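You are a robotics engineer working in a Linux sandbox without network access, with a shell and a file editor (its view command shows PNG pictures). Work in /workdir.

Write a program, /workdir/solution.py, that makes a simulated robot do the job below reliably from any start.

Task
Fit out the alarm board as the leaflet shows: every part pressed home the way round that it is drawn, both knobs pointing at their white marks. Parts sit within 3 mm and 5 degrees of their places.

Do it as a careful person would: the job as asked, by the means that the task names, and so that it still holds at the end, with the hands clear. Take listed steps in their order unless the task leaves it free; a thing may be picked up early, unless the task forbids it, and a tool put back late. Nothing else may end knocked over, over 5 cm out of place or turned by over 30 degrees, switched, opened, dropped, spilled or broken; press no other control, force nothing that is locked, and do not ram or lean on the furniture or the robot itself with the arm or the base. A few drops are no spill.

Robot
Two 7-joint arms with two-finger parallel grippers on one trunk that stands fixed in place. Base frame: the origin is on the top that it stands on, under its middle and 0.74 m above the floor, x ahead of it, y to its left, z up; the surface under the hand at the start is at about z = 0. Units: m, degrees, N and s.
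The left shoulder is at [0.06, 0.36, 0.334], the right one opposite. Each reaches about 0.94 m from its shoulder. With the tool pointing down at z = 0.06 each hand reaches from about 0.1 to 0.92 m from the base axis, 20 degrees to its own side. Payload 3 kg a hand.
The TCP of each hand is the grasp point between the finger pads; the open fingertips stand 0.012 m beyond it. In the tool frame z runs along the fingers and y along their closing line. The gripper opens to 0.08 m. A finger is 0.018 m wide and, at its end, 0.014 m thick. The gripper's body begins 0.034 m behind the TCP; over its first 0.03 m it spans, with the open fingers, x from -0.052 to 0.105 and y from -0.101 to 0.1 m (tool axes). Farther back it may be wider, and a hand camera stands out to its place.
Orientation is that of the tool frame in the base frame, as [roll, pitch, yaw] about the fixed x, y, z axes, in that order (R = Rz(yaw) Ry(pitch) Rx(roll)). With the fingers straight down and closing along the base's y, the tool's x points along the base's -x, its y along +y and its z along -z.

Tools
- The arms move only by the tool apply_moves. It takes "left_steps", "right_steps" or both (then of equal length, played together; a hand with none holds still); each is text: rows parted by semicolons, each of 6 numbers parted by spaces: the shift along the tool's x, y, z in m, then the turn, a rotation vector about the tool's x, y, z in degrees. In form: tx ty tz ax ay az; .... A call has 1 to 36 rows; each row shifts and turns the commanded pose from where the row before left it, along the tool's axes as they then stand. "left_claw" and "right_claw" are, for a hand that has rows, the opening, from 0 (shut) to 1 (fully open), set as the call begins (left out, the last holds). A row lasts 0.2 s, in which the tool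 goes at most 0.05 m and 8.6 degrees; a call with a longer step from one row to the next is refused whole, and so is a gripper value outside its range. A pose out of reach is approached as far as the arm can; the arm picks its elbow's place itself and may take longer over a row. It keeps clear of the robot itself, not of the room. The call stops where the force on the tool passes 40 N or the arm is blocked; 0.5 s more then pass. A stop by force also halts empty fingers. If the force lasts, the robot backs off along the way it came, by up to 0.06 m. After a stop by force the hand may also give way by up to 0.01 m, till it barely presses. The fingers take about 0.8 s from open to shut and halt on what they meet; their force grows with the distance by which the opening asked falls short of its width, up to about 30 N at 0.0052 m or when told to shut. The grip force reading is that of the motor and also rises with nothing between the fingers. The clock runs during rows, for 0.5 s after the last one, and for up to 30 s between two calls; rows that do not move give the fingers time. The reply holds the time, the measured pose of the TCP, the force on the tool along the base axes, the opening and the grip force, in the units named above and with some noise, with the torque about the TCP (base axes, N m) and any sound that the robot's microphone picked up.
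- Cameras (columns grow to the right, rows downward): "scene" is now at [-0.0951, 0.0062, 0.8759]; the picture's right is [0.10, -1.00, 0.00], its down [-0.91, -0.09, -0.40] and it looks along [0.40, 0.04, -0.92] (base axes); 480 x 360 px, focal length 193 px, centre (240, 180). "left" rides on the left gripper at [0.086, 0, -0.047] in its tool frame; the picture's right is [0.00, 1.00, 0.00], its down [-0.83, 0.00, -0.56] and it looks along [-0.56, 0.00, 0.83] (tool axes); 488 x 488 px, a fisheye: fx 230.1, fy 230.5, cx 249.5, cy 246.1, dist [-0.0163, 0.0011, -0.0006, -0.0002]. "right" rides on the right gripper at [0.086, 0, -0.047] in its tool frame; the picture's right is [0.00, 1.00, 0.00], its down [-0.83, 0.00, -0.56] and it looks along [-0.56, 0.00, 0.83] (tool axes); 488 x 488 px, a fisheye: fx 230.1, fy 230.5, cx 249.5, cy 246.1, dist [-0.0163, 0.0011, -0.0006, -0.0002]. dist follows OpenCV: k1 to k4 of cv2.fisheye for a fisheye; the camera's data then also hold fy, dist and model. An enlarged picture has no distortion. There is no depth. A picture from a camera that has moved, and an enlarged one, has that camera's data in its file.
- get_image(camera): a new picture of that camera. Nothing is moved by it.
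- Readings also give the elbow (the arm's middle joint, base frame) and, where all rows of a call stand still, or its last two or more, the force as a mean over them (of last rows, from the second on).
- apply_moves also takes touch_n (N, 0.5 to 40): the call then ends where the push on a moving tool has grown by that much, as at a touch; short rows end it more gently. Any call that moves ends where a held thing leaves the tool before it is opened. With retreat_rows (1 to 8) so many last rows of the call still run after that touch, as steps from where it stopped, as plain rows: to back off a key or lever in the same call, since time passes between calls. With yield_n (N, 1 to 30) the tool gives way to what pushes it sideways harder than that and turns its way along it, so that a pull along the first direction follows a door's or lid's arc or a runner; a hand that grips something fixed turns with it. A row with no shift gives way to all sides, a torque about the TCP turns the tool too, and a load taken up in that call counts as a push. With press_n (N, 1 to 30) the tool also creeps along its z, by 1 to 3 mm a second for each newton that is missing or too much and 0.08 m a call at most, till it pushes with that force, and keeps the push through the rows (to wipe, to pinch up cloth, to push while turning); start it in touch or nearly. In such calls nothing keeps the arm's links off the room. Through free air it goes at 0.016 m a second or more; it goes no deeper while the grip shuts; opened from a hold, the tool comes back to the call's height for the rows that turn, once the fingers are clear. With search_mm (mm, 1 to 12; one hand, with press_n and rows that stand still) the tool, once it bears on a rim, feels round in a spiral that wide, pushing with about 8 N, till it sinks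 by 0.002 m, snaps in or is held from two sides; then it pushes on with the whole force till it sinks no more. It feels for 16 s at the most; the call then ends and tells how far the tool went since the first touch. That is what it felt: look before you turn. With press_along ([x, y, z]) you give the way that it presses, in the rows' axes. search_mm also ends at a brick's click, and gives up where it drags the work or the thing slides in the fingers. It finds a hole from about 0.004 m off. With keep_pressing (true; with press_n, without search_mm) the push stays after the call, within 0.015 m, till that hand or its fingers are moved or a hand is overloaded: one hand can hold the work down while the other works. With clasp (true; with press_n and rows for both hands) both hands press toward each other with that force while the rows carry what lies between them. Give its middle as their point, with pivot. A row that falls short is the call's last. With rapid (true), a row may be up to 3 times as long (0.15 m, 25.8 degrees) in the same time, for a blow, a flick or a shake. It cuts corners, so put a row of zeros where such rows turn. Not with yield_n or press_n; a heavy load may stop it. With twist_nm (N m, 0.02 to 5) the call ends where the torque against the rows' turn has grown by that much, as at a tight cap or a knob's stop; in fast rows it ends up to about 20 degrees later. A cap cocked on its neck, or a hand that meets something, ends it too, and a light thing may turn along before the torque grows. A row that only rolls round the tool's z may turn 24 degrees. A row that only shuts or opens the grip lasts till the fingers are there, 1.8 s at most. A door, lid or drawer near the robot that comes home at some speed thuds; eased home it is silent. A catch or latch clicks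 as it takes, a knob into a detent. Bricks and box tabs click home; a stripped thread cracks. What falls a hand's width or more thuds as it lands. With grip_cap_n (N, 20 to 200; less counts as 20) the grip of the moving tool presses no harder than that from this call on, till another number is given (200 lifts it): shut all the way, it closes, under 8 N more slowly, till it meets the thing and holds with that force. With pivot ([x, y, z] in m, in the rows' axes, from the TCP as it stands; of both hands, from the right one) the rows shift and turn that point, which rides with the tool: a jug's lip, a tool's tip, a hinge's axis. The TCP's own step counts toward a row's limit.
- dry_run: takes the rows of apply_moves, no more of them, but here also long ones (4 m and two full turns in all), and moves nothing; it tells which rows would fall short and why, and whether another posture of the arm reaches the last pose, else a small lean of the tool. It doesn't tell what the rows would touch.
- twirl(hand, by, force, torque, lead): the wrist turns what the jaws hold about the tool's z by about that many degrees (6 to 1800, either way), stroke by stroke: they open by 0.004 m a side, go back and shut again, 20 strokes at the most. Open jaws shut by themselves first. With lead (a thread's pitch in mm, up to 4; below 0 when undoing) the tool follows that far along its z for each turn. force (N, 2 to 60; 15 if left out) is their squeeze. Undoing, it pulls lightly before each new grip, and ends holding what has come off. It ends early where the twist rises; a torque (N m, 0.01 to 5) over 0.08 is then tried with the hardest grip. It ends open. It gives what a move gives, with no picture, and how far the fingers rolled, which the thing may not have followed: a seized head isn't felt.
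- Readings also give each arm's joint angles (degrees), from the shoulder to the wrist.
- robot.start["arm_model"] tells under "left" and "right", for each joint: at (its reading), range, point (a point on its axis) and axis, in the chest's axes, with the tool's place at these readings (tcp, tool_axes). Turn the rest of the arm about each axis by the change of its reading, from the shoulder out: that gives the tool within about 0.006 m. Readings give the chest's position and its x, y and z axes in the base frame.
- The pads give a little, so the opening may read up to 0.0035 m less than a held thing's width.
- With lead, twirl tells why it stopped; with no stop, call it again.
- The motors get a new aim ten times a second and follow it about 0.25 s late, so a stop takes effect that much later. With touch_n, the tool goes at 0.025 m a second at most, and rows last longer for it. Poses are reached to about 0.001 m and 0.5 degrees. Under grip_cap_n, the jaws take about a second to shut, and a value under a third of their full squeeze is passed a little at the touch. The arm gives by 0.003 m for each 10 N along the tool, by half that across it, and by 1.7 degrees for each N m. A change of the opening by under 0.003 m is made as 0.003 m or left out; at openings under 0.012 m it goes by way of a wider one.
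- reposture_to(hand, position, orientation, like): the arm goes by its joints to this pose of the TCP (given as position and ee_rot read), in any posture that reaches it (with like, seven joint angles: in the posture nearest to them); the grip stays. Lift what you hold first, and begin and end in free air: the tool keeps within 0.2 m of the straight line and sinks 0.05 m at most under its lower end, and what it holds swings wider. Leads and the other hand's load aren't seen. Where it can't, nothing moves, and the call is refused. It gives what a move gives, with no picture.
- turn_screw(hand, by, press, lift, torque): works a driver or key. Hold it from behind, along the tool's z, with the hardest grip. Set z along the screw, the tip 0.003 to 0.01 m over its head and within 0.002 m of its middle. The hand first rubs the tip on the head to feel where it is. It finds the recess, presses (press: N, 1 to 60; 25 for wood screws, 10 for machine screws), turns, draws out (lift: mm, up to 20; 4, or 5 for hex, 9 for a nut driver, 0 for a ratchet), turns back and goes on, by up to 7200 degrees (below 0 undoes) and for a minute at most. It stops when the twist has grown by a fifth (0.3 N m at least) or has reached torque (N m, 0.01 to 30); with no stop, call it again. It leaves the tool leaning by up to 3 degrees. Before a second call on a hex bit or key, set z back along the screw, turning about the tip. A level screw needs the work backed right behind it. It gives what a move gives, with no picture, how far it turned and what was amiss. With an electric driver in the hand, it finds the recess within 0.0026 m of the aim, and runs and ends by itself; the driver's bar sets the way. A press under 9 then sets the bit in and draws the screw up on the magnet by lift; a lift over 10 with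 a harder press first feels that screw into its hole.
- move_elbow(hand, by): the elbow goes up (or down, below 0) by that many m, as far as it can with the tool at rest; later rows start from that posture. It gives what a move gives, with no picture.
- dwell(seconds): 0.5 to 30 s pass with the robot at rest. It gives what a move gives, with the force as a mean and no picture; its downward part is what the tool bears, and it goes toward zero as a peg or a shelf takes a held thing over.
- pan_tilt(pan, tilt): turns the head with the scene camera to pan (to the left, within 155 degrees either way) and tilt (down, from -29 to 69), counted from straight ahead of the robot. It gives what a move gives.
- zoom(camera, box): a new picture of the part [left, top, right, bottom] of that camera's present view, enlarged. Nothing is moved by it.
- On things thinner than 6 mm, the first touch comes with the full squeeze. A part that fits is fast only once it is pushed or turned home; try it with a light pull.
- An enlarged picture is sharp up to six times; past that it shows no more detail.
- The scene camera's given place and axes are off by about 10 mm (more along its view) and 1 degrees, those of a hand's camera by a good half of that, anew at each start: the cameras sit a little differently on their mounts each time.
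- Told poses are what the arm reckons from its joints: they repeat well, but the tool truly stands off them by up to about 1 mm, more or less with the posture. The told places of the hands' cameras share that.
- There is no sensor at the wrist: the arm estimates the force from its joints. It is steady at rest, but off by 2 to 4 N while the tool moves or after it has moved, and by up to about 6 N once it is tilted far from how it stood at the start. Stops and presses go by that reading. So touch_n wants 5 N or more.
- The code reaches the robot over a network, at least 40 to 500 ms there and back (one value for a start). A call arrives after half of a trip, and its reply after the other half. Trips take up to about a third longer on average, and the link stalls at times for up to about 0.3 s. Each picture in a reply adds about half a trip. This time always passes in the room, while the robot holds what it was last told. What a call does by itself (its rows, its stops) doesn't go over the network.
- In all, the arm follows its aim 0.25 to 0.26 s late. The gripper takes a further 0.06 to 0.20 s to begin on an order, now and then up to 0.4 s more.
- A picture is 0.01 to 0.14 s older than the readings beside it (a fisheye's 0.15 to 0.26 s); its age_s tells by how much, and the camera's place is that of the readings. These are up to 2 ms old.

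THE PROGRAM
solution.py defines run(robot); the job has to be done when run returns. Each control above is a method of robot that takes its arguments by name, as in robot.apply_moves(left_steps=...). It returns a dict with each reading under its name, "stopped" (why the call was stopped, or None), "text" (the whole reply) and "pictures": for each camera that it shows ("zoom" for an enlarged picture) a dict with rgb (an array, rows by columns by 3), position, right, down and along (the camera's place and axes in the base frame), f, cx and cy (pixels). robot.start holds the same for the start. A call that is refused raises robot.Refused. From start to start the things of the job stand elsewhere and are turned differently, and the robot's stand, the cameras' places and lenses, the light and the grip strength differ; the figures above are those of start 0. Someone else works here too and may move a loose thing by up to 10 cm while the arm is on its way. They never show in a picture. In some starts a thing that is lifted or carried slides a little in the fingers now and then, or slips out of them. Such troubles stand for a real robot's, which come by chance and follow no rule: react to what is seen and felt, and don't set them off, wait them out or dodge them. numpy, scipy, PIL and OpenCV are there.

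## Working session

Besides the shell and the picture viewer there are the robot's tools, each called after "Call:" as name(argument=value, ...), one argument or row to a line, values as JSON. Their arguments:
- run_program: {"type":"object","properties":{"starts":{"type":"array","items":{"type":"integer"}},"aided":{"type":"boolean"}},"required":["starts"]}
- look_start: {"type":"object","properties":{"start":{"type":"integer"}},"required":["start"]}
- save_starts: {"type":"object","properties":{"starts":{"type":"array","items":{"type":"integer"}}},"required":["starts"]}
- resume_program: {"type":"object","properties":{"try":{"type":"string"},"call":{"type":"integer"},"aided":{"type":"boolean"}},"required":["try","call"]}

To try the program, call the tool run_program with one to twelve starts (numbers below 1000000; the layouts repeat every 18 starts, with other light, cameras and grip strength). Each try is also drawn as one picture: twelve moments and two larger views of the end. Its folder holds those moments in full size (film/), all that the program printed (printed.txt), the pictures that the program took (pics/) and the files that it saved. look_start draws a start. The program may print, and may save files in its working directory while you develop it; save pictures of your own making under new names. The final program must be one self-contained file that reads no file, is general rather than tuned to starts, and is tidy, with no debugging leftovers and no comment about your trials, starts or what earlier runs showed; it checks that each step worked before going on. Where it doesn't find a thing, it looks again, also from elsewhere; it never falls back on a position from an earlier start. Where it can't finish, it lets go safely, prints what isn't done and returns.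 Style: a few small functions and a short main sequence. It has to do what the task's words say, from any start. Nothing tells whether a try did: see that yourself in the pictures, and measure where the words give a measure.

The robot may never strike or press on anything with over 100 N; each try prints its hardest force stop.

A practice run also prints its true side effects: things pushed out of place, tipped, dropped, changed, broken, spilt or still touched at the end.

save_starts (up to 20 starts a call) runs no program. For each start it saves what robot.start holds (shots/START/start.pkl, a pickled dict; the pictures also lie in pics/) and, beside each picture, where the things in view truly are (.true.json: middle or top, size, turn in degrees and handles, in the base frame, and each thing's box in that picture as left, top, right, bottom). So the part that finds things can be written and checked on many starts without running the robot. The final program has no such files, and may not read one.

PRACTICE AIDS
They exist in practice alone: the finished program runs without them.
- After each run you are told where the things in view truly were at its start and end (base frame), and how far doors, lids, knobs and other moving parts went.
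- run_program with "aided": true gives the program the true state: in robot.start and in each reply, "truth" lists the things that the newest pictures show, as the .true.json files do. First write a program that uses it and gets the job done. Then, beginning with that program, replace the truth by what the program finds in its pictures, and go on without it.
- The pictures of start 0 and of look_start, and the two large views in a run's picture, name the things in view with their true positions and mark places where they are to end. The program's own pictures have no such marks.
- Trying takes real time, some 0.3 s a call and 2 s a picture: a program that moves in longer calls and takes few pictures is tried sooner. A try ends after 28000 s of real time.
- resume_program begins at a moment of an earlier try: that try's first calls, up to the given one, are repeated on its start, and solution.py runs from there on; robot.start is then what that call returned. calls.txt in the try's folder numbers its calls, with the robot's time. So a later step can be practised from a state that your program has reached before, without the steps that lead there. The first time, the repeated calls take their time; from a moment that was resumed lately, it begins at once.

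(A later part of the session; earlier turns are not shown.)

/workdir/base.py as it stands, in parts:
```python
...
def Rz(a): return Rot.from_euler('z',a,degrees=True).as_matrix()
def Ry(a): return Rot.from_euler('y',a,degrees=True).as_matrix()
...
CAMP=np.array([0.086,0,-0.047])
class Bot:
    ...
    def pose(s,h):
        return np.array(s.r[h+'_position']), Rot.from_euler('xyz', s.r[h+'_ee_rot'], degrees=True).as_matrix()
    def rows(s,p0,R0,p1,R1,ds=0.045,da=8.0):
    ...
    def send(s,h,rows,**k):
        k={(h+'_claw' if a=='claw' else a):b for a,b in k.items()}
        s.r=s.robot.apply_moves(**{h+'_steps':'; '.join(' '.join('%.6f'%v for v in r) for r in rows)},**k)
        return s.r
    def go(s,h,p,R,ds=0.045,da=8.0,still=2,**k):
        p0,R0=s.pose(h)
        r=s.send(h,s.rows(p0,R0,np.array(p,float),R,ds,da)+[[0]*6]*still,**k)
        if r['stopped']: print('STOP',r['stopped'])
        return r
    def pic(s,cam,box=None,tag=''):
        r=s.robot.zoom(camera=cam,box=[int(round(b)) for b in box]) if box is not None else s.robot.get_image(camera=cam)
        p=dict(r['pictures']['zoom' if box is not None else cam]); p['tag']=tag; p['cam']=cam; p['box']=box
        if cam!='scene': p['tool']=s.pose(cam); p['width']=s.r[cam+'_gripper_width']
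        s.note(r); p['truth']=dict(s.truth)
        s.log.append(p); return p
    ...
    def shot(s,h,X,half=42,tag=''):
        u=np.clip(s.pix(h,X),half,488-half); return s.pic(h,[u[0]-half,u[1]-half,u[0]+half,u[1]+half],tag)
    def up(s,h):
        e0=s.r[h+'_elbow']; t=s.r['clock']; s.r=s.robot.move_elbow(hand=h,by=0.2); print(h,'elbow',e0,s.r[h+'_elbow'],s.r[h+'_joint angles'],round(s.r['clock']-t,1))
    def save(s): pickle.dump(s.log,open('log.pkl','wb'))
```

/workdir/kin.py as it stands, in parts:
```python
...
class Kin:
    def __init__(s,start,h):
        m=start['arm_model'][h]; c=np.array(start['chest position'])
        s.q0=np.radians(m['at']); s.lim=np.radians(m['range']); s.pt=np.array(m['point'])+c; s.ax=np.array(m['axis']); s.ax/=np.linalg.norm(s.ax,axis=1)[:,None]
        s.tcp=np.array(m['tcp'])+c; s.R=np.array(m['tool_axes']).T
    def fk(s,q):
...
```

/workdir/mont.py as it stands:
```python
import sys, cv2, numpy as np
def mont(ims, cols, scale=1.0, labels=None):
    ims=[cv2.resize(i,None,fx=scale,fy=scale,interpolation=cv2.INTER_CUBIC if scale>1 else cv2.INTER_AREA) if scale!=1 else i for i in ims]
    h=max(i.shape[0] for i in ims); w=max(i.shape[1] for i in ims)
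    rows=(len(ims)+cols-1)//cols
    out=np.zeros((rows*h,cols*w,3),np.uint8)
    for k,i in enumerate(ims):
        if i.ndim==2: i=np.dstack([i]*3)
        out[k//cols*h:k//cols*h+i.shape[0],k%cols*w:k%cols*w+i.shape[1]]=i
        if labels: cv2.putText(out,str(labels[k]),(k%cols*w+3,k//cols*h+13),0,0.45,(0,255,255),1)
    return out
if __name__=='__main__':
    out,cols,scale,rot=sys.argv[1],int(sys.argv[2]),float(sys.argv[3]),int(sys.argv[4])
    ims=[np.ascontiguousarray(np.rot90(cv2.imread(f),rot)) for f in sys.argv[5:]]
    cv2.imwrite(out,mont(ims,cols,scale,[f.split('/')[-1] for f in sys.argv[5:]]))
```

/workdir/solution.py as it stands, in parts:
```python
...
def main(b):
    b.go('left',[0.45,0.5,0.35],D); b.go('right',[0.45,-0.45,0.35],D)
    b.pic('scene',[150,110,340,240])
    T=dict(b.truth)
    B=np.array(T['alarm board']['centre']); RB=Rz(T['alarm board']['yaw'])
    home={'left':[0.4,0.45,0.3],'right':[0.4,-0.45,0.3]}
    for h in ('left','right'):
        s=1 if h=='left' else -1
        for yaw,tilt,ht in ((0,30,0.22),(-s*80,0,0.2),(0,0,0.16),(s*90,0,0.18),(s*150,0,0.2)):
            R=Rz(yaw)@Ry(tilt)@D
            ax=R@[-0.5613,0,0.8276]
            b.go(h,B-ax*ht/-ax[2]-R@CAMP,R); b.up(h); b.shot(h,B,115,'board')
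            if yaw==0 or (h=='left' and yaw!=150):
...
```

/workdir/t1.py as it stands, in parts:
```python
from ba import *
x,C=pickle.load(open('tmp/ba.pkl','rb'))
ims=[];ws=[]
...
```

View /workdir/tmp/a.png

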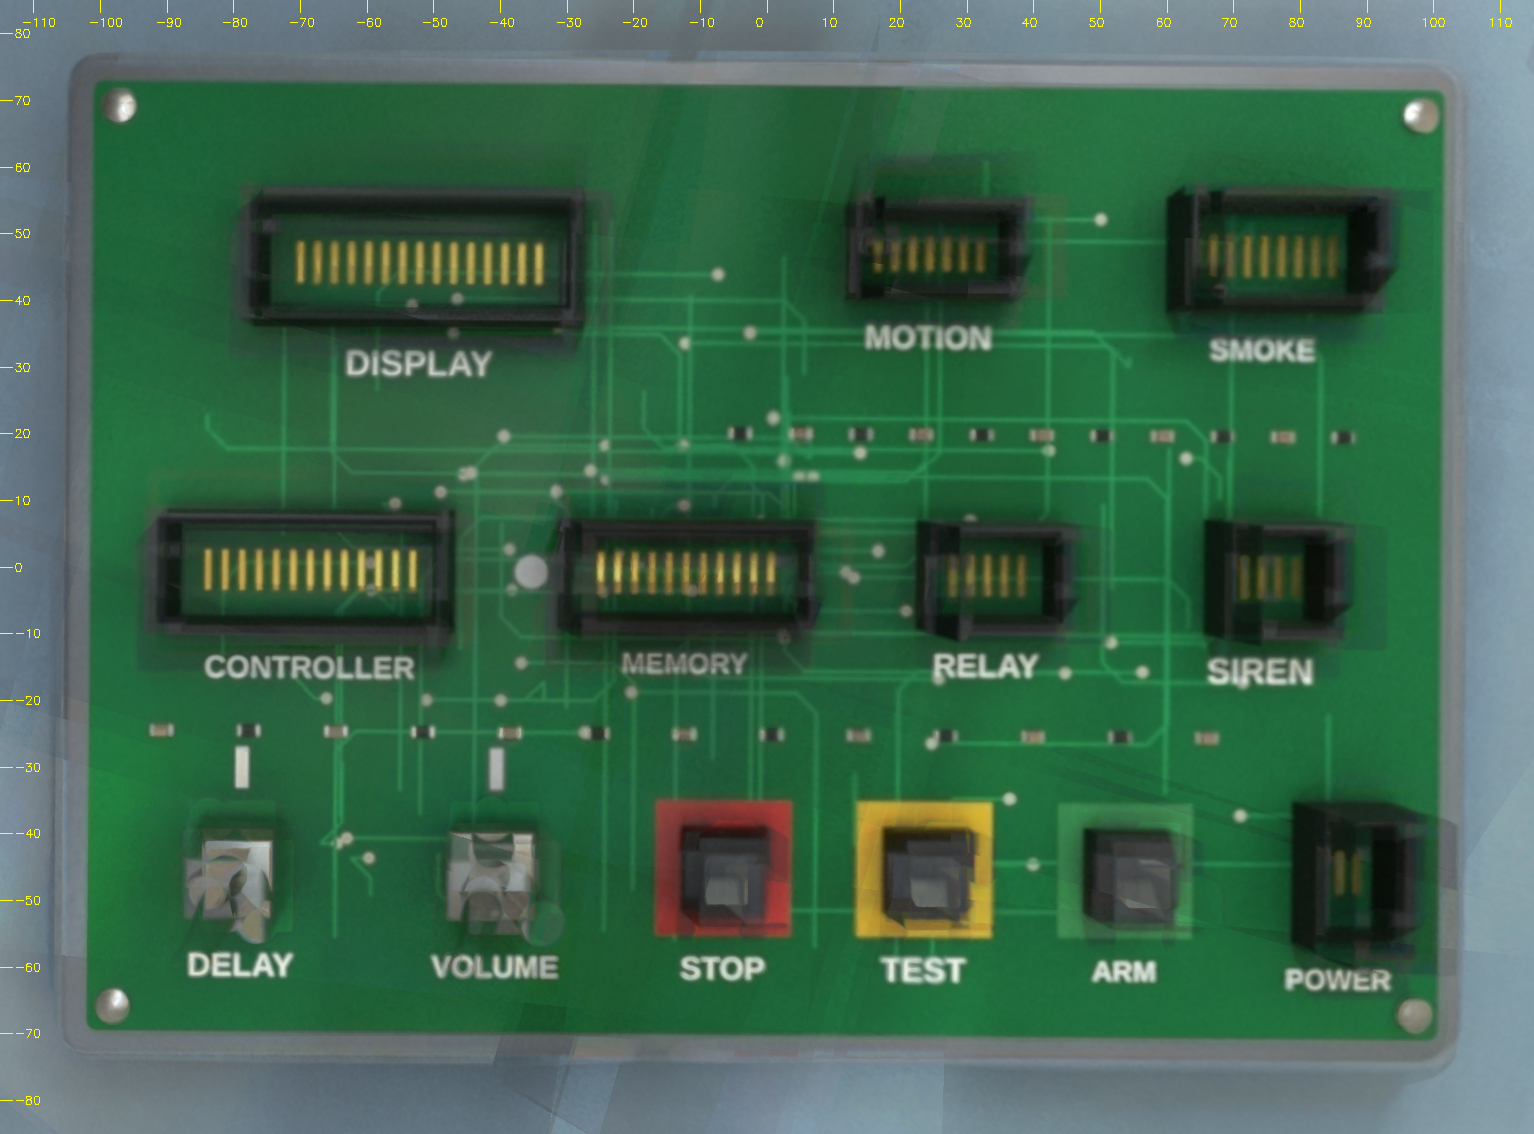

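```bash
cd /workdir; mkdir -p src; cat > src/geo.py <<'EOF'
import itertools

import cv2
import numpy as np
from scipy.spatial import ConvexHull
from scipy.spatial.transform import Rotation

MM = 0.001
UP = np.array([0.0, 0.0, 1.0])


# ---------------------------------------------------------------- frames

def shift(x=0.0, y=0.0, z=0.0):
    T = np.eye(4)
    T[:3, 3] = x, y, z
    return T


def frame(rotation, position=(0, 0, 0)):
    T = shift(*position)
    T[:3, :3] = rotation
    return T


def twist(v):
    """The frame that is shifted by v[:3] and turned by the rotation vector v[3:6]."""
    return frame(cv2.Rodrigues(np.array(v[3:6], float))[0], v[:3])


def turn(axis, degrees):
    return twist(np.r_[0, 0, 0, np.radians(degrees) * np.eye(3)["xyz".index(axis)]])


def inverse(T):
    return frame(T[:3, :3].T, -T[:3, :3].T @ T[:3, 3])


def apply(T, points):
    return np.asarray(points) @ T[:3, :3].T + T[:3, 3]


def rotvec(T):
    return Rotation.from_matrix(T[:3, :3]).as_rotvec()


def angle(T):
    return np.degrees(np.linalg.norm(rotvec(T)))


def unit(v):
    return v / np.maximum(np.linalg.norm(v, axis=-1, keepdims=True), 1e-12)
EOF
cat > src/shape.py <<'EOF'
from geo import *
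# ---------------------------------------------------------------- shapes

def box(colour, length, width, low, high, x=0.0, y=0.0, bevel=0.0):
    """A box with bevelled edges, in mm."""
    half = np.array([length, width, high - low]) / 2
    corners = [np.array(signs) * (half - bevel * (1 - np.eye(3)[k]))
               for signs in itertools.product((-1, 1), repeat=3) for k in range(3 if bevel else 1)]
    return colour, (np.array(corners) + [x, y, (low + high) / 2]) * MM


def lathe(colour, profile, x=0.0, y=0.0, sides=24):
    """A round body from (radius, height) pairs, in mm."""
    around = np.arange(sides) * 2 * np.pi / sides
    return colour, np.array([[x + r * np.cos(a), y + r * np.sin(a), z] for r, z in profile for a in around]) * MM


class Shape:
    """A rigid thing made of coloured convex solids."""

    def __init__(self, solids, step=0.8 * MM):
        self.solids = solids
        self.colours = np.array([COLOUR_NAMES.index(colour) for colour, _ in solids])
        self.corners = np.concatenate([points for _, points in solids])
        self.centre = (self.corners.min(0) + self.corners.max(0)) / 2
        self.radius = np.linalg.norm(self.corners - self.centre, axis=1).max()
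        self.planes, self.bounds, edges = [], [], []
        for _, points in solids:
            hull = ConvexHull(points)
            self.planes.append(np.unique(hull.equations.round(7), axis=0))
            self.bounds.append((points.mean(0), np.linalg.norm(points - points.mean(0), axis=1).max()))
            for i, k in itertools.product(range(hull.nsimplex), range(3)):
                normals = hull.equations[[i, hull.neighbors[i, k]], :3]
                if i < hull.neighbors[i, k] and normals[0] @ normals[1] < 0.9999:
                    a, b = points[np.delete(hull.simplices[i], k)]
                    count = max(1, int(np.linalg.norm(b - a) / step))
                    edges += [[a + (b - a) * (j + 0.5) / count, (b - a) / count, *normals] for j in range(count)]
        self.edges = np.array(edges)

    def cast(self, origin, rays):
        """How far along each ray the shape is met, and the colour there (-1 for a miss)."""
        depth, colour = np.full(len(rays), np.inf), np.full(len(rays), -1)
        directions = unit(rays)
        for planes, (middle, radius), own in zip(self.planes, self.bounds, self.colours):
            offset = middle - origin
            near = np.flatnonzero(offset @ offset - (directions @ offset) ** 2 < radius ** 2)
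            slope = rays[near] @ planes[:, :3].T + 1e-12
            reach = -(planes[:, :3] @ origin + planes[:, 3]) / slope
            enter = np.where(slope < 0, reach, 0).max(1, initial=0)
            hit = (enter < np.where(slope > 0, reach, np.inf).min(1, initial=np.inf)) & (enter < depth[near])
            depth[near[hit]], colour[near[hit]] = enter[hit], own
        return depth, colour
EOF
cat > src/fit.py <<'EOF'
from shape import *
# ---------------------------------------------------------------- fitting shapes to pictures

def cast(things, rays):
    """Depth and colour along rays from a camera, for (shape, pose in the camera) pairs."""
    hits = [shape.cast(inverse(T)[:3, 3], rays @ T[:3, :3]) for shape, T in things]
    depth, colour = np.array([hit[0] for hit in hits]), np.array([hit[1] for hit in hits])
    first = depth.argmin(0), np.arange(len(rays))
    return depth[first], colour[first]


def outline(shape, T, view, others):
    """The points of a shape that show as borders between colours, with normals and the colours on each side."""
    points = apply(T, shape.edges[:, 0])
    normals = shape.edges[:, 2:] @ T[:3, :3].T
    facing = (np.einsum("nkj,nj->nk", normals, points) < 0).sum(1)
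    sharp = (normals[:, 0] * normals[:, 1]).sum(1) < 0.8
    keep = np.flatnonzero(((facing == 1) | ((facing == 2) & sharp)) & view.shows(points, 6))
    pixels = view.project(points[keep])
    along = view.project(points[keep] + shape.edges[keep, 1] @ T[:3, :3].T) - pixels
    across = unit(along)[:, ::-1] * [1, -1]
    things = [(shape, T)] + others
    depth, colour = cast(things, view.rays(np.r_[pixels - 1.5 * across, pixels + 1.5 * across, pixels]))
    colour = colour.reshape(3, -1)[:2].T
    seen = (depth.reshape(3, -1)[2] > points[keep, 2] - 0.25 * MM) & (colour[:, 0] != colour[:, 1])
    weight = np.minimum(np.linalg.norm(along, axis=1) / 5, 1)
    return keep[seen], pixels[seen], across[seen], colour[seen], weight[seen]


def find_edges(view, pixels, across, colours, reach):
    """Along each normal, the offsets of the likeliest edges in the picture and how good they are."""
    steps = np.arange(-reach - 3, reach + 4)
    spots = pixels[:, None] + steps[None, :, None] * across[:, None]
    profile = sum(view.sample(spots + k * across[:, None, ::-1] * [1, -1]) for k in (-2, 0, 2)) / 3
    slope = np.linalg.norm(profile[:, 4:-2] - profile[:, 2:-4], axis=2)
    contrast = np.linalg.norm(profile[:, 5:-1] - profile[:, 1:-5], axis=2) / (profile[:, 3:-3].max(2) + 25)
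    quality = contrast ** 2 / (contrast ** 2 + 0.2 ** 2)
    for side, values in zip(colours.T, (profile[:, :-6], profile[:, 6:])):
        quality *= 0.1 + 0.9 * view.resembles(values, side[:, None])
    before, here, after = slope[:, :-2], slope[:, 1:-1], slope[:, 2:]
    quality = quality[:, 1:-1] * ((here > before) & (here >= after))
    offset = steps[4:-4] + 0.5 * (after - before) / np.maximum(2 * here - before - after, 1e-6)
    best = np.argsort(-quality, axis=1)[:, :4]
    return np.take_along_axis(offset, best, 1).clip(-reach, reach), np.take_along_axis(quality, best, 1)


def fit(scene, views, spread, blurs=(10, 4, 1.5, 1.0), start=None):
    """Finds the numbers x for which the shapes of scene(x, view) lie on the edges in the pictures.

    scene gives two lists of (shape, pose in the camera): those to fit and those that may hide them.
    spread is how far each number is expected to be from 0. Returns x and the share of outline found.
    """
    spread = np.asarray(spread, float)
    x = np.zeros(len(spread)) if start is None else np.array(start, float)
    for blur in blurs:
        tracks = []
        for view in views:
            fitted, hiding = scene(x, view)
            for k, (shape, T) in enumerate(fitted):
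                index, pixels, across, colours, weight = outline(shape, T, view, fitted[:k] + fitted[k + 1:] + hiding)
                if len(index):
                    found = find_edges(view, pixels, across, colours, int(2.5 * blur) + 3)
                    tracks.append((view, k, shape.edges[index, 0], pixels, across, weight, *found))
        if not tracks:
            return x, 0.0
        weight, offsets, quality = (np.concatenate([track[k] for track in tracks]) for k in (5, 6, 7))

        def moved(x):
            fitted = {view: scene(x, view)[0] for view in views}
            return np.concatenate([((view.project(apply(fitted[view][k][1], points)) - pixels) * across).sum(1)
                                   for view, k, points, pixels, across, *_ in tracks])

        base, first = moved(x), x.copy()
        slopes = np.array([(moved(x + step) - base) / 1e-5 for step in 1e-5 * np.eye(len(x))]).T
        for width in np.geomspace(blur, max(0.5 * blur, 0.9), 8):
            miss = offsets - (base + slopes @ (x - first))[:, None]
            match = quality * np.exp(-0.5 * (miss / width) ** 2)
            share = match / (match.sum(1, keepdims=True) + 0.08) * weight[:, None] / (3 * width) ** 2
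            stiffness = (slopes.T * share.sum(1)) @ slopes + np.diag(spread ** -2)
            x = x + np.linalg.solve(stiffness, slopes.T @ (share * miss).sum(1) - x / spread ** 2)
    near = (quality * np.exp(-0.5 * (miss / 1.5) ** 2)).max(1)
    return x, float(np.average(near / (near + 0.1), weights=weight) * 1.1)
EOF
cat > tools.py <<'EOF'
import sys; sys.path.insert(0,'src')
import pickle, shape as S, fit as F
from fit import *
from mont import mont
np.set_printoptions(precision=2,suppress=True,linewidth=200)
S.COLOUR_NAMES=COLOUR_NAMES=['black','white','steel','navy','blue','pcb','green','lime','yellow','red','orange','rust','gold','grey']
class View:
    def __init__(s,p):
        s.p=p; s.rgb=p['rgb']; s.f=p['f']; s.c=np.array([p['cx'],p['cy']])-0.5
        s.told=frame(np.array([p['right'],p['down'],p['along']]).T,p['position'])
        u,_,vt=np.linalg.svd(s.told[:3,:3]); s.told[:3,:3]=u@vt
        s.im=cv2.GaussianBlur(p['rgb'].astype(np.float32),(0,0),0.8); s.cam=p['cam']
        if 'tool' in p: s.tool=frame(p['tool'][1],p['tool'][0])
    def project(s,P): return P[...,:2]/np.maximum(P[...,2:],1e-3)*s.f+s.c
    def rays(s,u): return np.c_[(u-s.c)/s.f,np.ones(len(u))]
    def shows(s,P,m=0):
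        u=s.project(P); return (u>m).all(-1)&(u<np.array(s.rgb.shape[1::-1])-1-m).all(-1)
    def sample(s,u):
        u=u.astype(np.float32); return cv2.remap(s.im,u[...,0],u[...,1],cv2.INTER_LINEAR,borderMode=cv2.BORDER_REPLICATE)
    def resembles(s,v,side): return np.ones(v.shape[:2])
def overlay(view,fitted,hiding=[],scale=1,rot=2):
    im=cv2.resize(np.ascontiguousarray(view.rgb[...,::-1]),None,fx=scale,fy=scale,interpolation=cv2.INTER_CUBIC)
    im=(255*(im/255.)**0.75).astype(np.uint8)
    for k,(sh,T) in enumerate(fitted):
        _,px,*_=outline(sh,T,view,fitted[:k]+fitted[k+1:]+hiding)
        for u in px: cv2.circle(im,tuple((((u+0.5)*scale-0.5)*16).round().astype(int)),14,(255,0,255),-1,cv2.LINE_AA,4)
    return np.ascontiguousarray(np.rot90(im,rot))
def load(run,name='log.pkl'):
    import glob
    return pickle.load(open(glob.glob(f'runs/{run}*/{name}')[0],'rb'))
def dimfit(spec,dims,free,views,place,spread,blurs=(10,6,4,2,1.5,1,1),step=0.8*MM,dimsd=1.0,hide=lambda v,x:[],x0=None):
    """joint fit of pose numbers and model dimensions; place(x,view)->T"""
    dims=dict(dims); spread=np.r_[spread,[dimsd]*len(free)]; n=len(spread)-len(free); x=np.zeros(n) if x0 is None else x0.copy()
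    for blur in blurs:
        solids=spec(dims); sh=Shape(solids,step)
        # each edge sample as an affine function of its solid's vertices
        dV=[np.concatenate([p for _,p in spec({**dims,k:dims[k]+1e-3})])-sh.corners for k in free]
        E=sh.edges; own=[]
        for (c,p) in solids: own+= [len(own) and 0]*0
        starts=np.cumsum([0]+[len(p) for _,p in solids]); cnt=[len(Shape([s_],step).edges) for s_ in solids]
        IA=[];IB=[];TT=[]; o=0
        for si,m in enumerate(cnt):
            P=solids[si][1]; e=E[o:o+m]; o+=m
            d=unit(e[:,1]); rel=P[None]-e[:,None,0]; t=(rel*d[:,None]).sum(2); off=np.linalg.norm(rel-t[...,None]*d[:,None],axis=2)
            a=np.where((off<1e-8)&(t<0),t,-9).argmax(1); b=np.where((off<1e-8)&(t>0),t,9).argmin(1)
            ta=t[np.arange(m),a]; tb=t[np.arange(m),b]
            IA+=list(a+starts[si]); IB+=list(b+starts[si]); TT+=list(-ta/(tb-ta))
        IA,IB,TT=map(np.array,(IA,IB,TT))
        dE=[(d[IA]*(1-TT[:,None])+d[IB]*TT[:,None])/1e-3 for d in dV]
        Js=[];O=[];Q=[];W=[]
        for v in views:
            T=place(x,v); idx,px,ac,col,w=outline(sh,T,v,hide(v,x))
            if not len(idx): continue
            o,q=find_edges(v,px,ac,col,int(2.5*blur)+3); P=E[idx,0]
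            J=[((v.project(apply(place(x+s_,v),P))-px)*ac).sum(1)/1e-6 for s_ in 1e-6*np.eye(n)]
            J+=[((v.project(apply(T,P+d[idx]*1e-3))-px)*ac).sum(1)/1e-3 for d in dE]
            Js.append(np.array(J).T);O.append(o);Q.append(q);W.append(w)
        J,O,Q,W=map(np.concatenate,(Js,O,Q,W)); y0=np.r_[x,np.zeros(len(free))]; y=y0.copy()
        for width in np.geomspace(blur,max(0.5*blur,0.9),10):
            miss=O-(J@(y-y0))[:,None]; m=Q*np.exp(-0.5*(miss/width)**2)
            s_=m/(m.sum(1,keepdims=True)+0.08)*W[:,None]/(3*width)**2
            H=(J.T*s_.sum(1))@J+np.diag(spread**-2.); y=y+np.linalg.solve(H,J.T@(s_*miss).sum(1)-y/spread**2)
        x=y[:n]
        for k,d in zip(free,y[n:]): dims[k]+=d
    sd=np.sqrt(np.diag(np.linalg.inv(H)))
    near=(Q*np.exp(-0.5*(miss/1.5)**2)).max(1)
    print('found %.2f'%np.average(near/(near+0.1)*1.1,weights=W),'rms %.2f'%np.sqrt((s_*miss**2).sum()/s_.sum()),' '.join(f'{k}={dims[k]:.2f}({s:.2f})' for k,s in zip(free,sd[n:])))
    return x,dims,Shape(spec(dims),step)
EOF
cat > t2.py <<'EOF'
from tools import *
V=[View(p) for p in load('007') if p['tag'].startswith('board')]
xb,_=pickle.load(open('tmp/ba.pkl','rb'))
d=dict(zp=14.,PL=200,PW=140,BL=208,BW=148,zs=21.,wall=2.5,kb=12.,kz=19.,ks=5.,kt=25.,pb=12.,pz=21.,sr=3.,st=31.,y3=-46,pad=20.,k1=-6,k2=24,k3=54,p1=-78,p2=-40,zb=12.4)
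socks=dict(dis=(-52,45,49,19),mot=(24,46,25,13),smo=(75,46,29,16),con=(-68,-1,43,16),mem=(-12,-1,36,14),rel=(33,-1,20,15),sir=(75,-1,17,17),ter=(85,-46,13,20))
for k,v in socks.items():
    for a,b in zip('xylw',v): d[k+a]=float(b)
def spec(d):
    zp=d['zp']; s=[box('pcb',d['PL'],d['PW'],zp-1.6,zp)]
    for k in socks:
        x,y,l,w=(d[k+a] for a in 'xylw'); t=d['wall']
        for g in (-1,1): s+=[box('black',l,t,zp,d['zs'],x,y+g*(w-t)/2),box('black',t,w,zp,d['zs'],x+g*(l-t)/2,y)]
    for k,c in (('k1','red'),('k2','yellow'),('k3','green')):
        s+=[box(c,d['pad'],d['pad'],zp,zp+0.1,d[k],d['y3']),box('black',d['kb'],d['kb'],zp,d['kz'],d[k],d['y3']),box('white',d['ks'],d['ks'],d['kz'],d['kt'],d[k],d['y3'])]
    for k in ('p1','p2'): s+=[box('steel',d['pb'],d['pb'],zp,d['pz'],d[k],d['y3']),lathe('steel',[(d['sr'],d['pz']),(d['sr'],d['st'])],d[k],d['y3'],12)]
    return s
B0=shift(0.2705,0.0225,0)@turn('z',15.6)
def place(x,v):
    c=x[6:12] if v.cam=='left' else x[12:18]
    c0=xb[:6] if v.cam=='left' else xb[6:12]
    M=np.diag([1+x[18+(v.cam!='left')]]*2+[1,1])
    i=V.index(v)
    return M@inverse(twist(np.r_[x[20+3*G[i]:23+3*G[i]],0,0,0])@v.told@twist(c0+c))@B0@twist(x[:6])
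G=np.cumsum([v.p['tag']=='board' for v in V])-1
import sys
sp=np.r_[[3e-3,3e-3,1e-5,2e-3,2e-3,2e-2],[5e-3]*3,[1e-2]*3,[5e-3]*3,[1e-2]*3,[float(sys.argv[1])]*2,[3e-4]*(3*(G.max()+1))]
x,d,sh=dimfit(spec,d,['zp'],V,place,sp,blurs=(8,5,3),step=2*MM)
free=[k for k in d if k not in('PL','PW','BL','BW','zb')]
x,d,sh=dimfit(spec,d,free,V,place,sp,blurs=(4,3,2,1.5,1,1),step=1.5*MM,x0=x)
print(x[:6]*1e3,(x[6:12]+xb[:6])*1e3,(x[12:18]+xb[6:12])*1e3,x[18:20]*100,x[20:].reshape(-1,3)*1e3)
pickle.dump((x,d),open('tmp/board.pkl','wb'))
cv2.imwrite('tmp/a.png',mont([overlay(v,[(sh,place(x,v))],scale=1.5) for v in [V[i] for i in (1,8,13,17)]],2))
EOF
export OMP_NUM_THREADS=1; time python3 t2.py 1e-5
```

```text
found 0.87 rms 1.45 zp=15.07(0.06)
found 0.93 rms 0.72 zp=14.04(0.32) zs=18.24(0.32) wall=2.31(0.02) kb=12.60(0.06) kz=18.91(0.33) ks=5.49(0.08) kt=24.19(0.34) pb=12.18(0.08) pz=21.45(0.35) sr=2.98(0.13) st=30.18(0.41) y3=-45.44(0.03) pad=20.07(0.04) k1=-6.00(0.04) k2=23.65(0.05) k3=53.38(0.05) p1=-77.10(0.07) p2=-39.67(0.06) disx=-51.42(0.05) disy=43.44(0.04) disl=48.91(0.08) disw=18.68(0.06) motx=23.65(0.06) moty=45.44(0.05) motl=25.07(0.10) motw=13.76(0.08) smox=73.22(0.06) smoy=45.44(0.05) smol=29.04(0.11) smow=16.57(0.08) conx=-67.21(0.04) cony=-1.88(0.03) conl=42.65(0.06) conw=17.96(0.05) memx=-12.05(0.04) memy=-1.98(0.03) meml=37.74(0.07) memw=15.96(0.05) relx=32.55(0.05) rely=-1.98(0.04) rell=20.95(0.08) relw=16.23(0.07) sirx=73.15(0.06) siry=-2.00(0.05) sirl=17.05(0.10) sirw=17.15(0.08) terx=85.04(0.06) tery=-45.51(0.06) terl=14.19(0.10) terw=21.11(0.11)
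[ 0.43  1.47 -0.    0.89  2.26  0.71] [-0.55 -1.41  8.7   3.49  3.99 -1.02] [-3.09  0.53 17.9  16.68 -3.19 -6.43] [-0.  0.] [[ 0.04  0.19  0.04]
 [-0.08 -0.02  0.06]
 [-0.21  0.15  0.05]
 [ 0.01  0.05  0.02]
 [ 0.2   0.21 -0.19]
 [-0.1  -0.03  0.06]
 [ 0.1   0.14 -0.27]
 [-0.36 -0.35  0.2 ]
 [ 0.25 -0.06  0.03]
 [ 0.16 -0.3   0.03]]
real	0m7.246s
user	0m6.881s
sys	0m0.328s
```

View /workdir/tmp/a.png

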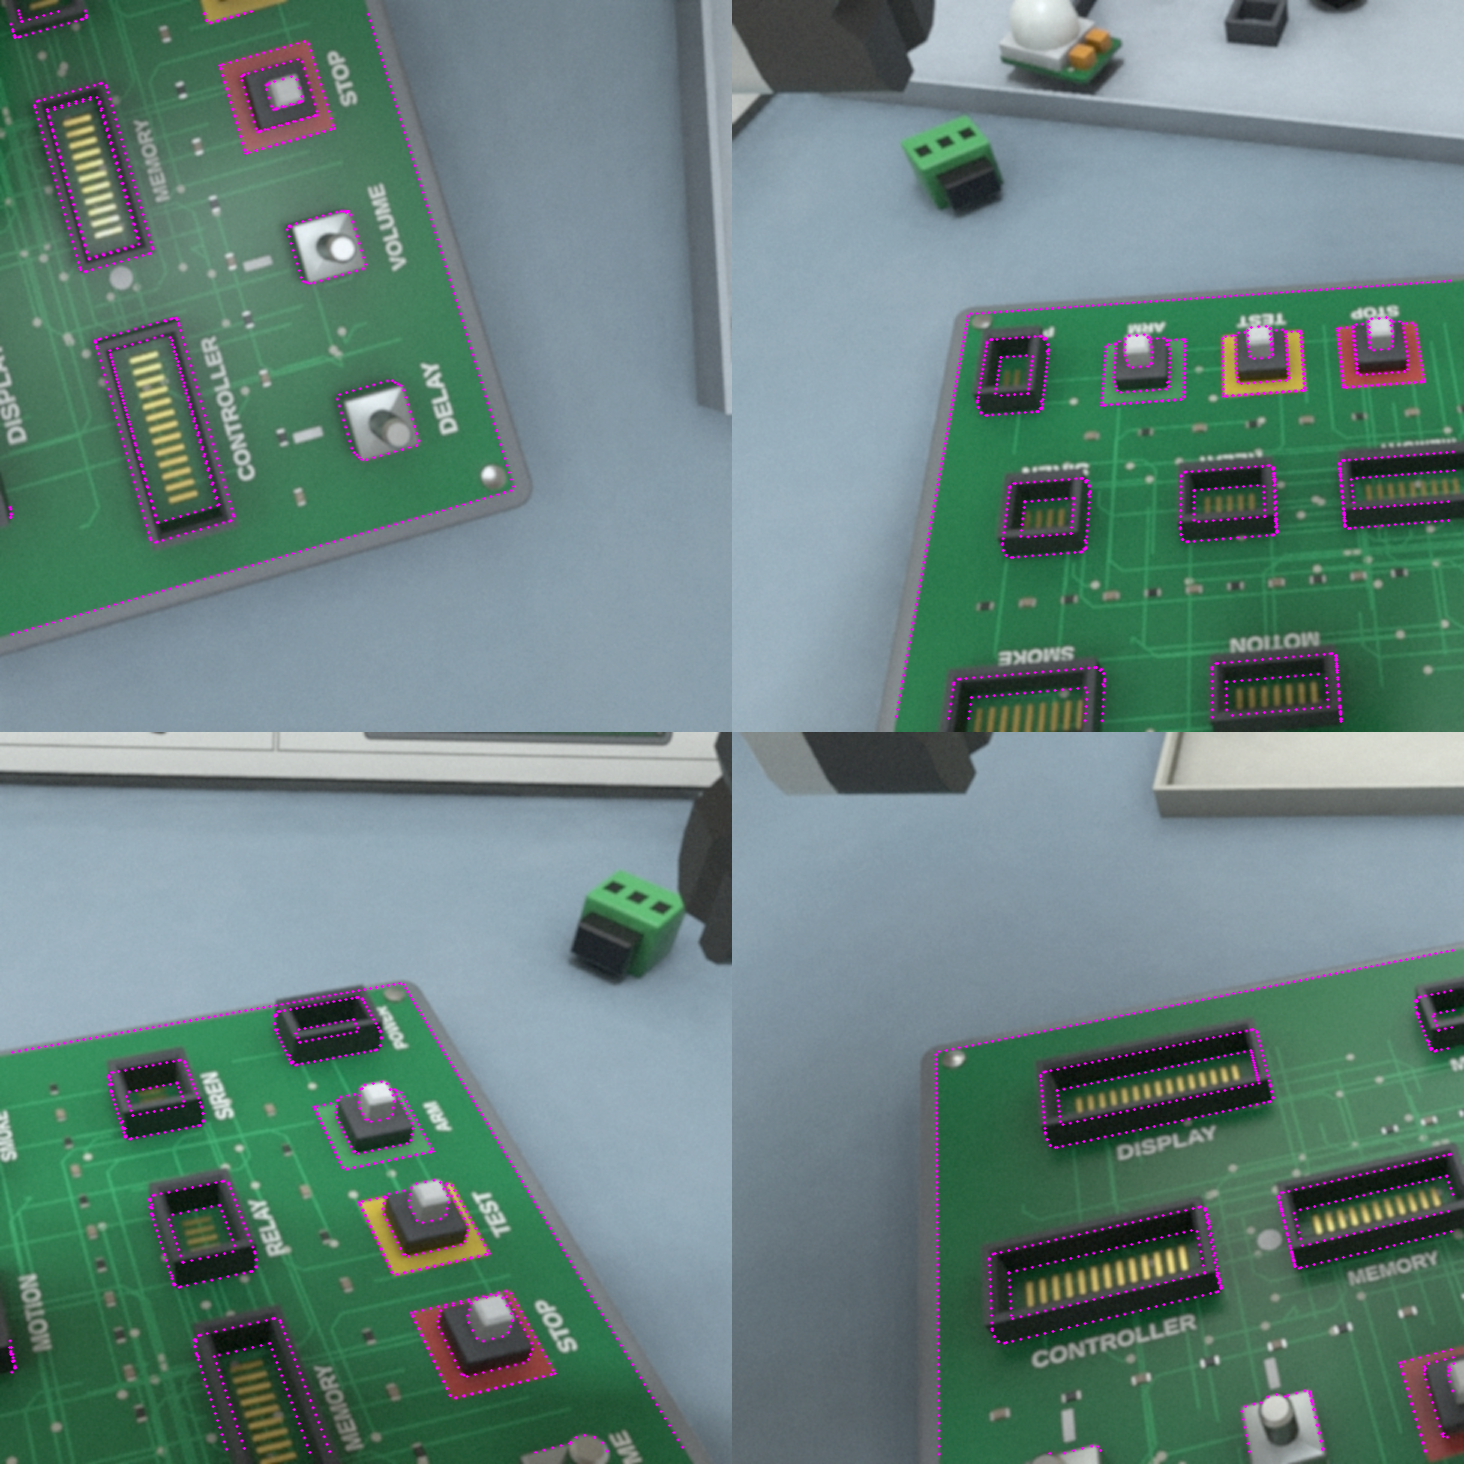

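```bash
cd /workdir; export OMP_NUM_THREADS=1; sed -i 's/PL=200,PW=140/PL=202.2,PW=142.1/; s/zp=14.,/zp=15.,/' t2.py; sed -i 's/^cv2.imwrite.*/cv2.imwrite("tmp\/a.png",overlay(V[17],[(sh,place(x,V[17]))],scale=4)[900:1600,300:1700])/' t2.py; python3 t2.py 1e-5 | head -3;  python3 t2.py 2e-2 | head -3
```

```text
found 0.88 rms 1.38 zp=14.47(0.06)
found 0.93 rms 0.69 zp=13.85(0.32) zs=19.54(0.32) wall=1.63(0.02) kb=12.76(0.06) kz=18.77(0.33) ks=5.56(0.08) kt=24.12(0.34) pb=12.37(0.08) pz=21.38(0.35) sr=3.06(0.14) st=30.13(0.41) y3=-46.01(0.03) pad=20.32(0.04) k1=-5.97(0.04) k2=24.06(0.05) k3=54.12(0.06) p1=-77.93(0.07) p2=-40.06(0.06) disx=-51.92(0.05) disy=43.75(0.04) disl=48.83(0.08) disw=18.25(0.05) motx=23.66(0.06) moty=45.78(0.05) motl=24.44(0.11) motw=13.19(0.08) smox=73.91(0.06) smoy=46.44(0.05) smol=28.55(0.11) smow=17.36(0.08) conx=-67.93(0.04) cony=-1.48(0.03) conl=42.58(0.07) conw=17.31(0.05) memx=-11.97(0.04) memy=-1.48(0.03) meml=38.82(0.07) memw=15.23(0.05) relx=32.74(0.05) rely=-2.13(0.04) rell=20.40(0.08) relw=16.54(0.07) sirx=73.83(0.06) siry=-2.05(0.05) sirl=16.50(0.10) sirw=17.47(0.08) terx=85.81(0.06) tery=-46.10(0.06) terl=13.79(0.10) terw=21.47(0.11)
[ 0.34  1.46 -0.   -0.63  1.11  2.82] [-0.42 -1.92  6.18  1.39  3.59 -3.85] [-2.88  0.47 15.41 16.42 -4.37 -8.96] [-0. -0.] [[ 0.01  0.02 -0.02]
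found 0.89 rms 1.37 zp=14.62(0.07)
found 0.92 rms 0.76 zp=13.91(0.32) zs=19.32(0.33) wall=1.55(0.03) kb=12.86(0.09) kz=18.93(0.35) ks=5.64(0.11) kt=24.32(0.37) pb=12.23(0.15) pz=21.93(0.40) sr=2.99(0.18) st=30.56(0.49) y3=-45.88(0.07) pad=20.31(0.06) k1=-5.88(0.28) k2=24.05(0.28) k3=54.04(0.29) p1=-78.10(0.31) p2=-39.93(0.29) disx=-51.81(0.29) disy=43.73(0.08) disl=48.90(0.15) disw=17.89(0.08) motx=24.33(0.29) moty=46.53(0.10) motl=25.49(0.12) motw=14.63(0.14) smox=74.38(0.30) smoy=46.72(0.10) smol=29.04(0.22) smow=17.03(0.14) conx=-68.11(0.29) cony=-1.67(0.07) conl=42.87(0.16) conw=17.26(0.06) memx=-11.85(0.28) memy=-1.64(0.06) meml=38.77(0.08) memw=15.17(0.05) relx=32.79(0.29) rely=-2.12(0.07) rell=20.31(0.15) relw=16.30(0.08) sirx=74.32(0.30) siry=-2.02(0.08) sirl=17.19(0.24) sirw=17.26(0.10) terx=86.54(0.30) tery=-46.16(0.11) terl=14.41(0.20) terw=21.15(0.17)
[  0.39   1.54   0.     0.44  -1.96 -12.18] [ 1.25 -0.9   4.95  5.63 -4.22  9.74] [-1.95  1.33 15.35 20.64 -8.82  4.38] [0.78 0.09] [[-0.04 -0.03 -0.41]
```

View /workdir/tmp/a.png

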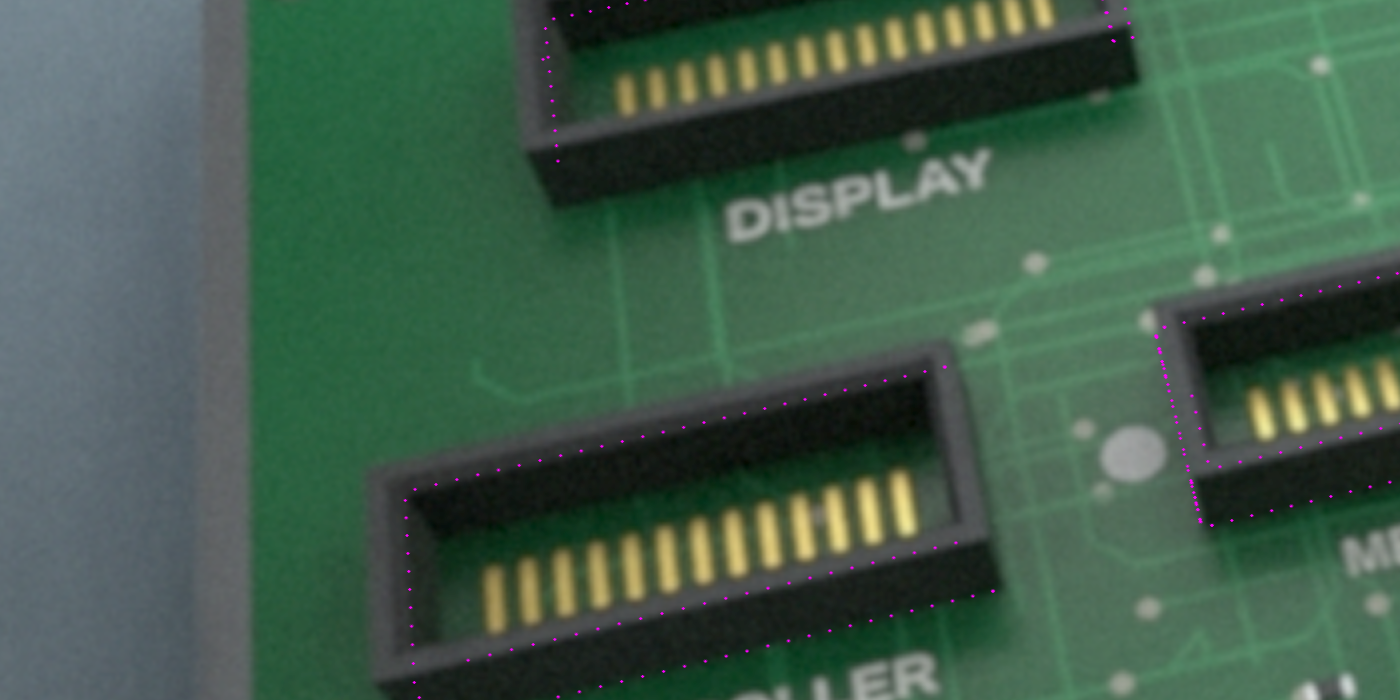

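```bash
cd /workdir; cat > src/kinem.py <<'EOF'
from geo import *
# ---------------------------------------------------------------- arm kinematics

class Kinematics:
    """Forward and inverse kinematics of one arm, for many postures at once."""

    def __init__(self, start, side):
        model, chest = start["arm_model"][side], np.array(start["chest position"])
        self.rest, self.limits = np.radians(model["at"]), np.radians(model["range"]).T
        self.points, self.axes = np.array(model["point"]) + chest, unit(np.array(model["axis"]))
        self.tool = frame(np.array(model["tool_axes"]).T, model["tcp"] + chest)
        self.shoulder = self.points[0]

    def forward(self, q):
        """Tool poses, and the points and axes of the joints, for rows of joint angles."""
        T, points, axes = np.tile(np.eye(4), (len(q), 1, 1)), [], []
        for point, axis, change in zip(self.points, self.axes, (q - self.rest).T):
            points.append(T[:, :3, :3] @ point + T[:, :3, 3])
            axes.append(T[:, :3, :3] @ axis)
            step = np.tile(np.eye(4), (len(q), 1, 1))
            step[:, :3, :3] = Rotation.from_rotvec(change[:, None] * axis).as_matrix()
            step[:, :3, 3] = point - step[:, :3, :3] @ point
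            T = T @ step
        return T @ self.tool, np.stack(points, 1), np.stack(axes, 1)

    def strain(self, q):
        """How awkward postures are (near a joint limit, or with the elbow swung out), and the slope of that."""
        low, high = (np.maximum(0, 1 - gap / np.radians([20, 20, 20, 12, 20, 20, 25]))
                     for gap in (q - self.limits[0], self.limits[1] - q))
        swing = np.array([0, 0, 0.25, 0, 0.03, 0, 0])
        return (low ** 2 + high ** 2 + swing * q ** 2).sum(1), 5 * (high - low) + 2 * swing * q

    def descend(self, poses, q):
        """From the postures q to the least awkward ones nearby that reach the poses, with their strain."""
        for relax in np.r_[np.full(35, 0.15), np.zeros(6)]:
            T, points, axes = self.forward(q)
            miss = np.c_[poses[:, :3, 3] - T[:, :3, 3],
                         0.3 * Rotation.from_matrix(poses[:, :3, :3] @ T[:, :3, :3].transpose(0, 2, 1)).as_rotvec()]
            Jt = np.concatenate([np.cross(axes, T[:, None, :3, 3] - points), 0.3 * axes], 2)
            J = Jt.transpose(0, 2, 1)
            free = -relax * self.strain(q)[1][..., None]
            step = (free + Jt @ np.linalg.solve(J @ Jt + 1e-4 * np.eye(6), miss[..., None] - J @ free))[..., 0]
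            q = q + step * np.minimum(1, 0.4 / np.abs(step).max(1, keepdims=True).clip(1e-9))
        inside = ((q > self.limits[0] + 0.05) & (q < self.limits[1] - 0.05)).all(1)
        return q, np.where(inside & (np.linalg.norm(miss, axis=1) < 0.5 * MM), self.strain(q)[0], np.inf)

    def solve(self, *stages):
        """For each chain of poses (stages[0][i], stages[1][i], ...): the best posture to begin in, and its strain."""
        first = np.array(stages[0])
        bearing = np.arctan2(*(first[:, :3, 3] - self.shoulder)[:, 1::-1].T) * self.axes[0, 2]
        seeds = np.radians([[0, 15, 0, 140, wrist, 15, 0] for wrist in (0, 70, -70, 130, -130)])
        q = np.repeat(seeds[None], len(first), 0)
        q[..., 0] = bearing[:, None]
        q, poses = q.reshape(-1, 7), np.repeat(first, len(seeds), 0)
        T, _, axes = self.forward(q)
        roll = np.arctan2((np.cross(T[:, :3, 1], poses[:, :3, 1]) * axes[:, 6]).sum(1), (T[:, :3, 1] * poses[:, :3, 1]).sum(1))
        middle = self.limits[:, 6].mean()
        q[:, 6] = (roll - middle + np.pi) % (2 * np.pi) + middle - np.pi
        begin, strain = self.descend(poses, q)
        q = begin
        for stage in stages[1:]:
            q, later = self.descend(np.repeat(np.array(stage), len(seeds), 0), q)
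            strain = np.maximum(strain, later)
        best = strain.reshape(len(first), -1).argmin(1) + len(seeds) * np.arange(len(first))
        return begin[best], strain[best]
EOF
cat > t3.py <<'EOF'
import sys,pickle,time; sys.path.insert(0,'src')
from kinem import *
np.set_printoptions(precision=2,suppress=True,linewidth=200)
st=pickle.load(open('shots/0/start.pkl','rb'))
DOWN=turn('y',180)
for side,g in (('left',1),('right',-1)):
    K=Kinematics(st,side)
    for r in (0.15,0.18,0.22,0.26,0.3,0.35,0.5,0.78):
        P=[shift(0.06+r,0.36*g,0.09)@turn('z',y)@DOWN for y in range(-180,180,30)]
        t=time.time(); q,s=K.solve(P,[shift(z=-0.07)@p for p in P])
        print(side,r,s,np.degrees(q[6]).round(),round(time.time()-t,2))
EOF
OMP_NUM_THREADS=1 python3 t3.py
```

```text
left 0.15 [inf inf inf inf inf inf inf inf inf inf inf inf] [  1. -48.   3. 202.   4.  26.  -1.] 0.04
left 0.18 [inf inf inf inf inf inf inf inf inf inf inf inf] [  1. -28.   3. 195.   6.  13.  -3.] 0.04
left 0.22 [ inf 0.65 0.7   inf  inf  inf  inf 0.65  inf  inf  inf 0.65] [ -0. -18.   1. 187.   2.  10.  -1.] 0.04
left 0.26 [0.64 0.64 0.67  inf  inf 0.82 0.64 0.64  inf  inf  inf 0.64] [ -44.   15.   53.  152.  147.  -22. -141.] 0.04
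left 0.3 [0.77 0.77 0.78  inf  inf  inf 0.77 0.77  inf  inf 1.06 0.77] [ -37.   19.   45.  145.  147.  -25. -143.] 0.04
left 0.35 [0.06 0.06 0.06 0.06 0.06 0.06 0.06 0.06 0.06 0.06 0.6  0.6 ] [ -0.   1.   0. 165.   0.  14.  -0.] 0.04
left 0.5 [0.   0.   0.   0.   0.   0.   0.   0.   0.   0.   0.15 0.15] [ -0.  18.   0. 137.   0.  25.  -0.] 0.04
left 0.78 [0.   0.   0.   0.   0.   0.   0.   0.   0.   0.   0.35 0.35] [-0. 61. -0. 58.  0. 61. -0.] 0.04
right 0.15 [inf inf inf inf inf inf inf inf inf inf inf inf] [  1. -48.   2. 202.   3.  26.  -1.] 0.04
right 0.18 [inf inf inf inf inf inf inf inf inf inf inf inf] [  0. -28.   1. 195.   3.  13.  -1.] 0.04
right 0.22 [ inf 0.65  inf  inf  inf 0.65  inf  inf  inf  inf 0.71 0.65] [ -0. -18.   0. 187.   1.  10.  -0.] 0.04
right 0.26 [0.64 0.64  inf  inf  inf 0.64 0.64 0.82  inf  inf 0.67 0.64] [ -44.   15.   53.  152.  147.  -22. -141.] 0.04
right 0.3 [0.77 0.77 1.06  inf  inf 0.77 0.77  inf  inf  inf 0.78 0.77] [ -37.   19.   45.  145.  147.  -25. -143.] 0.04
right 0.35 [0.06 0.6  0.6  0.06 0.06 0.06 0.06 0.06 0.06 0.06 0.06 0.06] [  0.   1.  -0. 165.  -0.  14.   0.] 0.04
right 0.5 [0.   0.15 0.15 0.   0.   0.   0.   0.   0.   0.   0.   0.  ] [  0.  18.  -0. 137.  -0.  25.   0.] 0.04
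right 0.78 [0.   0.35 0.35 0.   0.   0.   0.   0.   0.   0.   0.   0.  ] [ 0. 61.  0. 58. -0. 61.  0.] 0.04
```

```bash
cd /workdir; cat > cat.py <<'EOF'
import sys,re
out=[]
for f in sys.argv[1:]:
    s=open(f).read()
    s=re.sub(r'^from (geo|shape|fit|kinem|models|view|search|world|arm|job|look|plan) import \*\n','',s,flags=re.M)
    out.append(s.strip('\n')+'\n')
open('solution.py','w').write('\n\n'.join(out))
EOF
cat > exp1.py <<'EOF'
DOWN=turn('y',180)
def run(robot):
    b=Bot(robot)
    try: main(b,robot)
    finally:
        b.save(); pickle.dump(b.truth,open('truth.pkl','wb'))
def main(b,robot):
    K={h:Kinematics(robot.start,h) for h in ('left','right')}
    f=open('moves.txt','w')
    def rp(h,T):
        q,s=K[h].solve([T]); t=b.r['clock']
        if not np.isfinite(s[0]): print('no ik',h,T[:3,3]); return False
        try: b.r=robot.reposture_to(hand=h,position=T[:3,3].tolist(),orientation=Rotation.from_matrix(T[:3,:3]).as_euler('xyz',degrees=True).tolist(),like=np.degrees(q[0]).tolist())
        except robot.Refused as e: print('refused',h,e); return False
        print(h,np.degrees(q[0]).round(),b.r[h+'_joint angles'],((b.r[h+'_position']-T[:3,3])*1e3).round(1),round(b.r['clock']-t,1),b.r['stopped'],b.r['text'][:b.r['text'].find('clock')],file=f)
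        b.send(h,[[0]*6])
        return True
    for h in K:
        p,R=b.pose(h); b.go(h,[p[0]-0.03,p[1],0.37],R)
    park={h:shift(0.42,0.42*s,0.33)@DOWN for h,s in (('left',1),('right',-1))}
    for h in (('left','right') if b.r['left_position'][1]+b.r['right_position'][1]>0 else ('right','left')): rp(h,park[h])
    b.r=robot.pan_tilt(pan=0,tilt=62)
    b.pic('scene',[120,80,360,260],'scene'); b.pic('scene',[170,90,310,195],'scene')
    T=dict(b.truth); B=np.array(T['alarm board']['centre'])
    for h,s in (('left',1),('right',-1)):
        b.shot(h,b.pose(h)[0],110,'fingers')
        for yaw,tilt,ht in ((0,30,0.24),(0,0,0.17),(-s*90,0,0.17),(-s*170,10,0.18)):
            R=Rz(yaw)@Ry(tilt)@D; ax=R@[-0.5613,0,0.8276]
            if rp(h,frame(R,B-ax*ht/-ax[2]-R@CAMP)): b.shot(h,B,110,'board')
        y=B[1]+s*0.27
        if rp(h,shift(0.40,y,0.28)@turn('y',28)@DOWN):
            for dx in (0.24,0.45):
                for dy in (-0.11,0.11): b.shot(h,[dx,y+dy,0],85,'survey')
        rp(h,park[h])
EOF
python3 cat.py src/geo.py src/kinem.py base.py exp1.py
```

```text
(no output)
```

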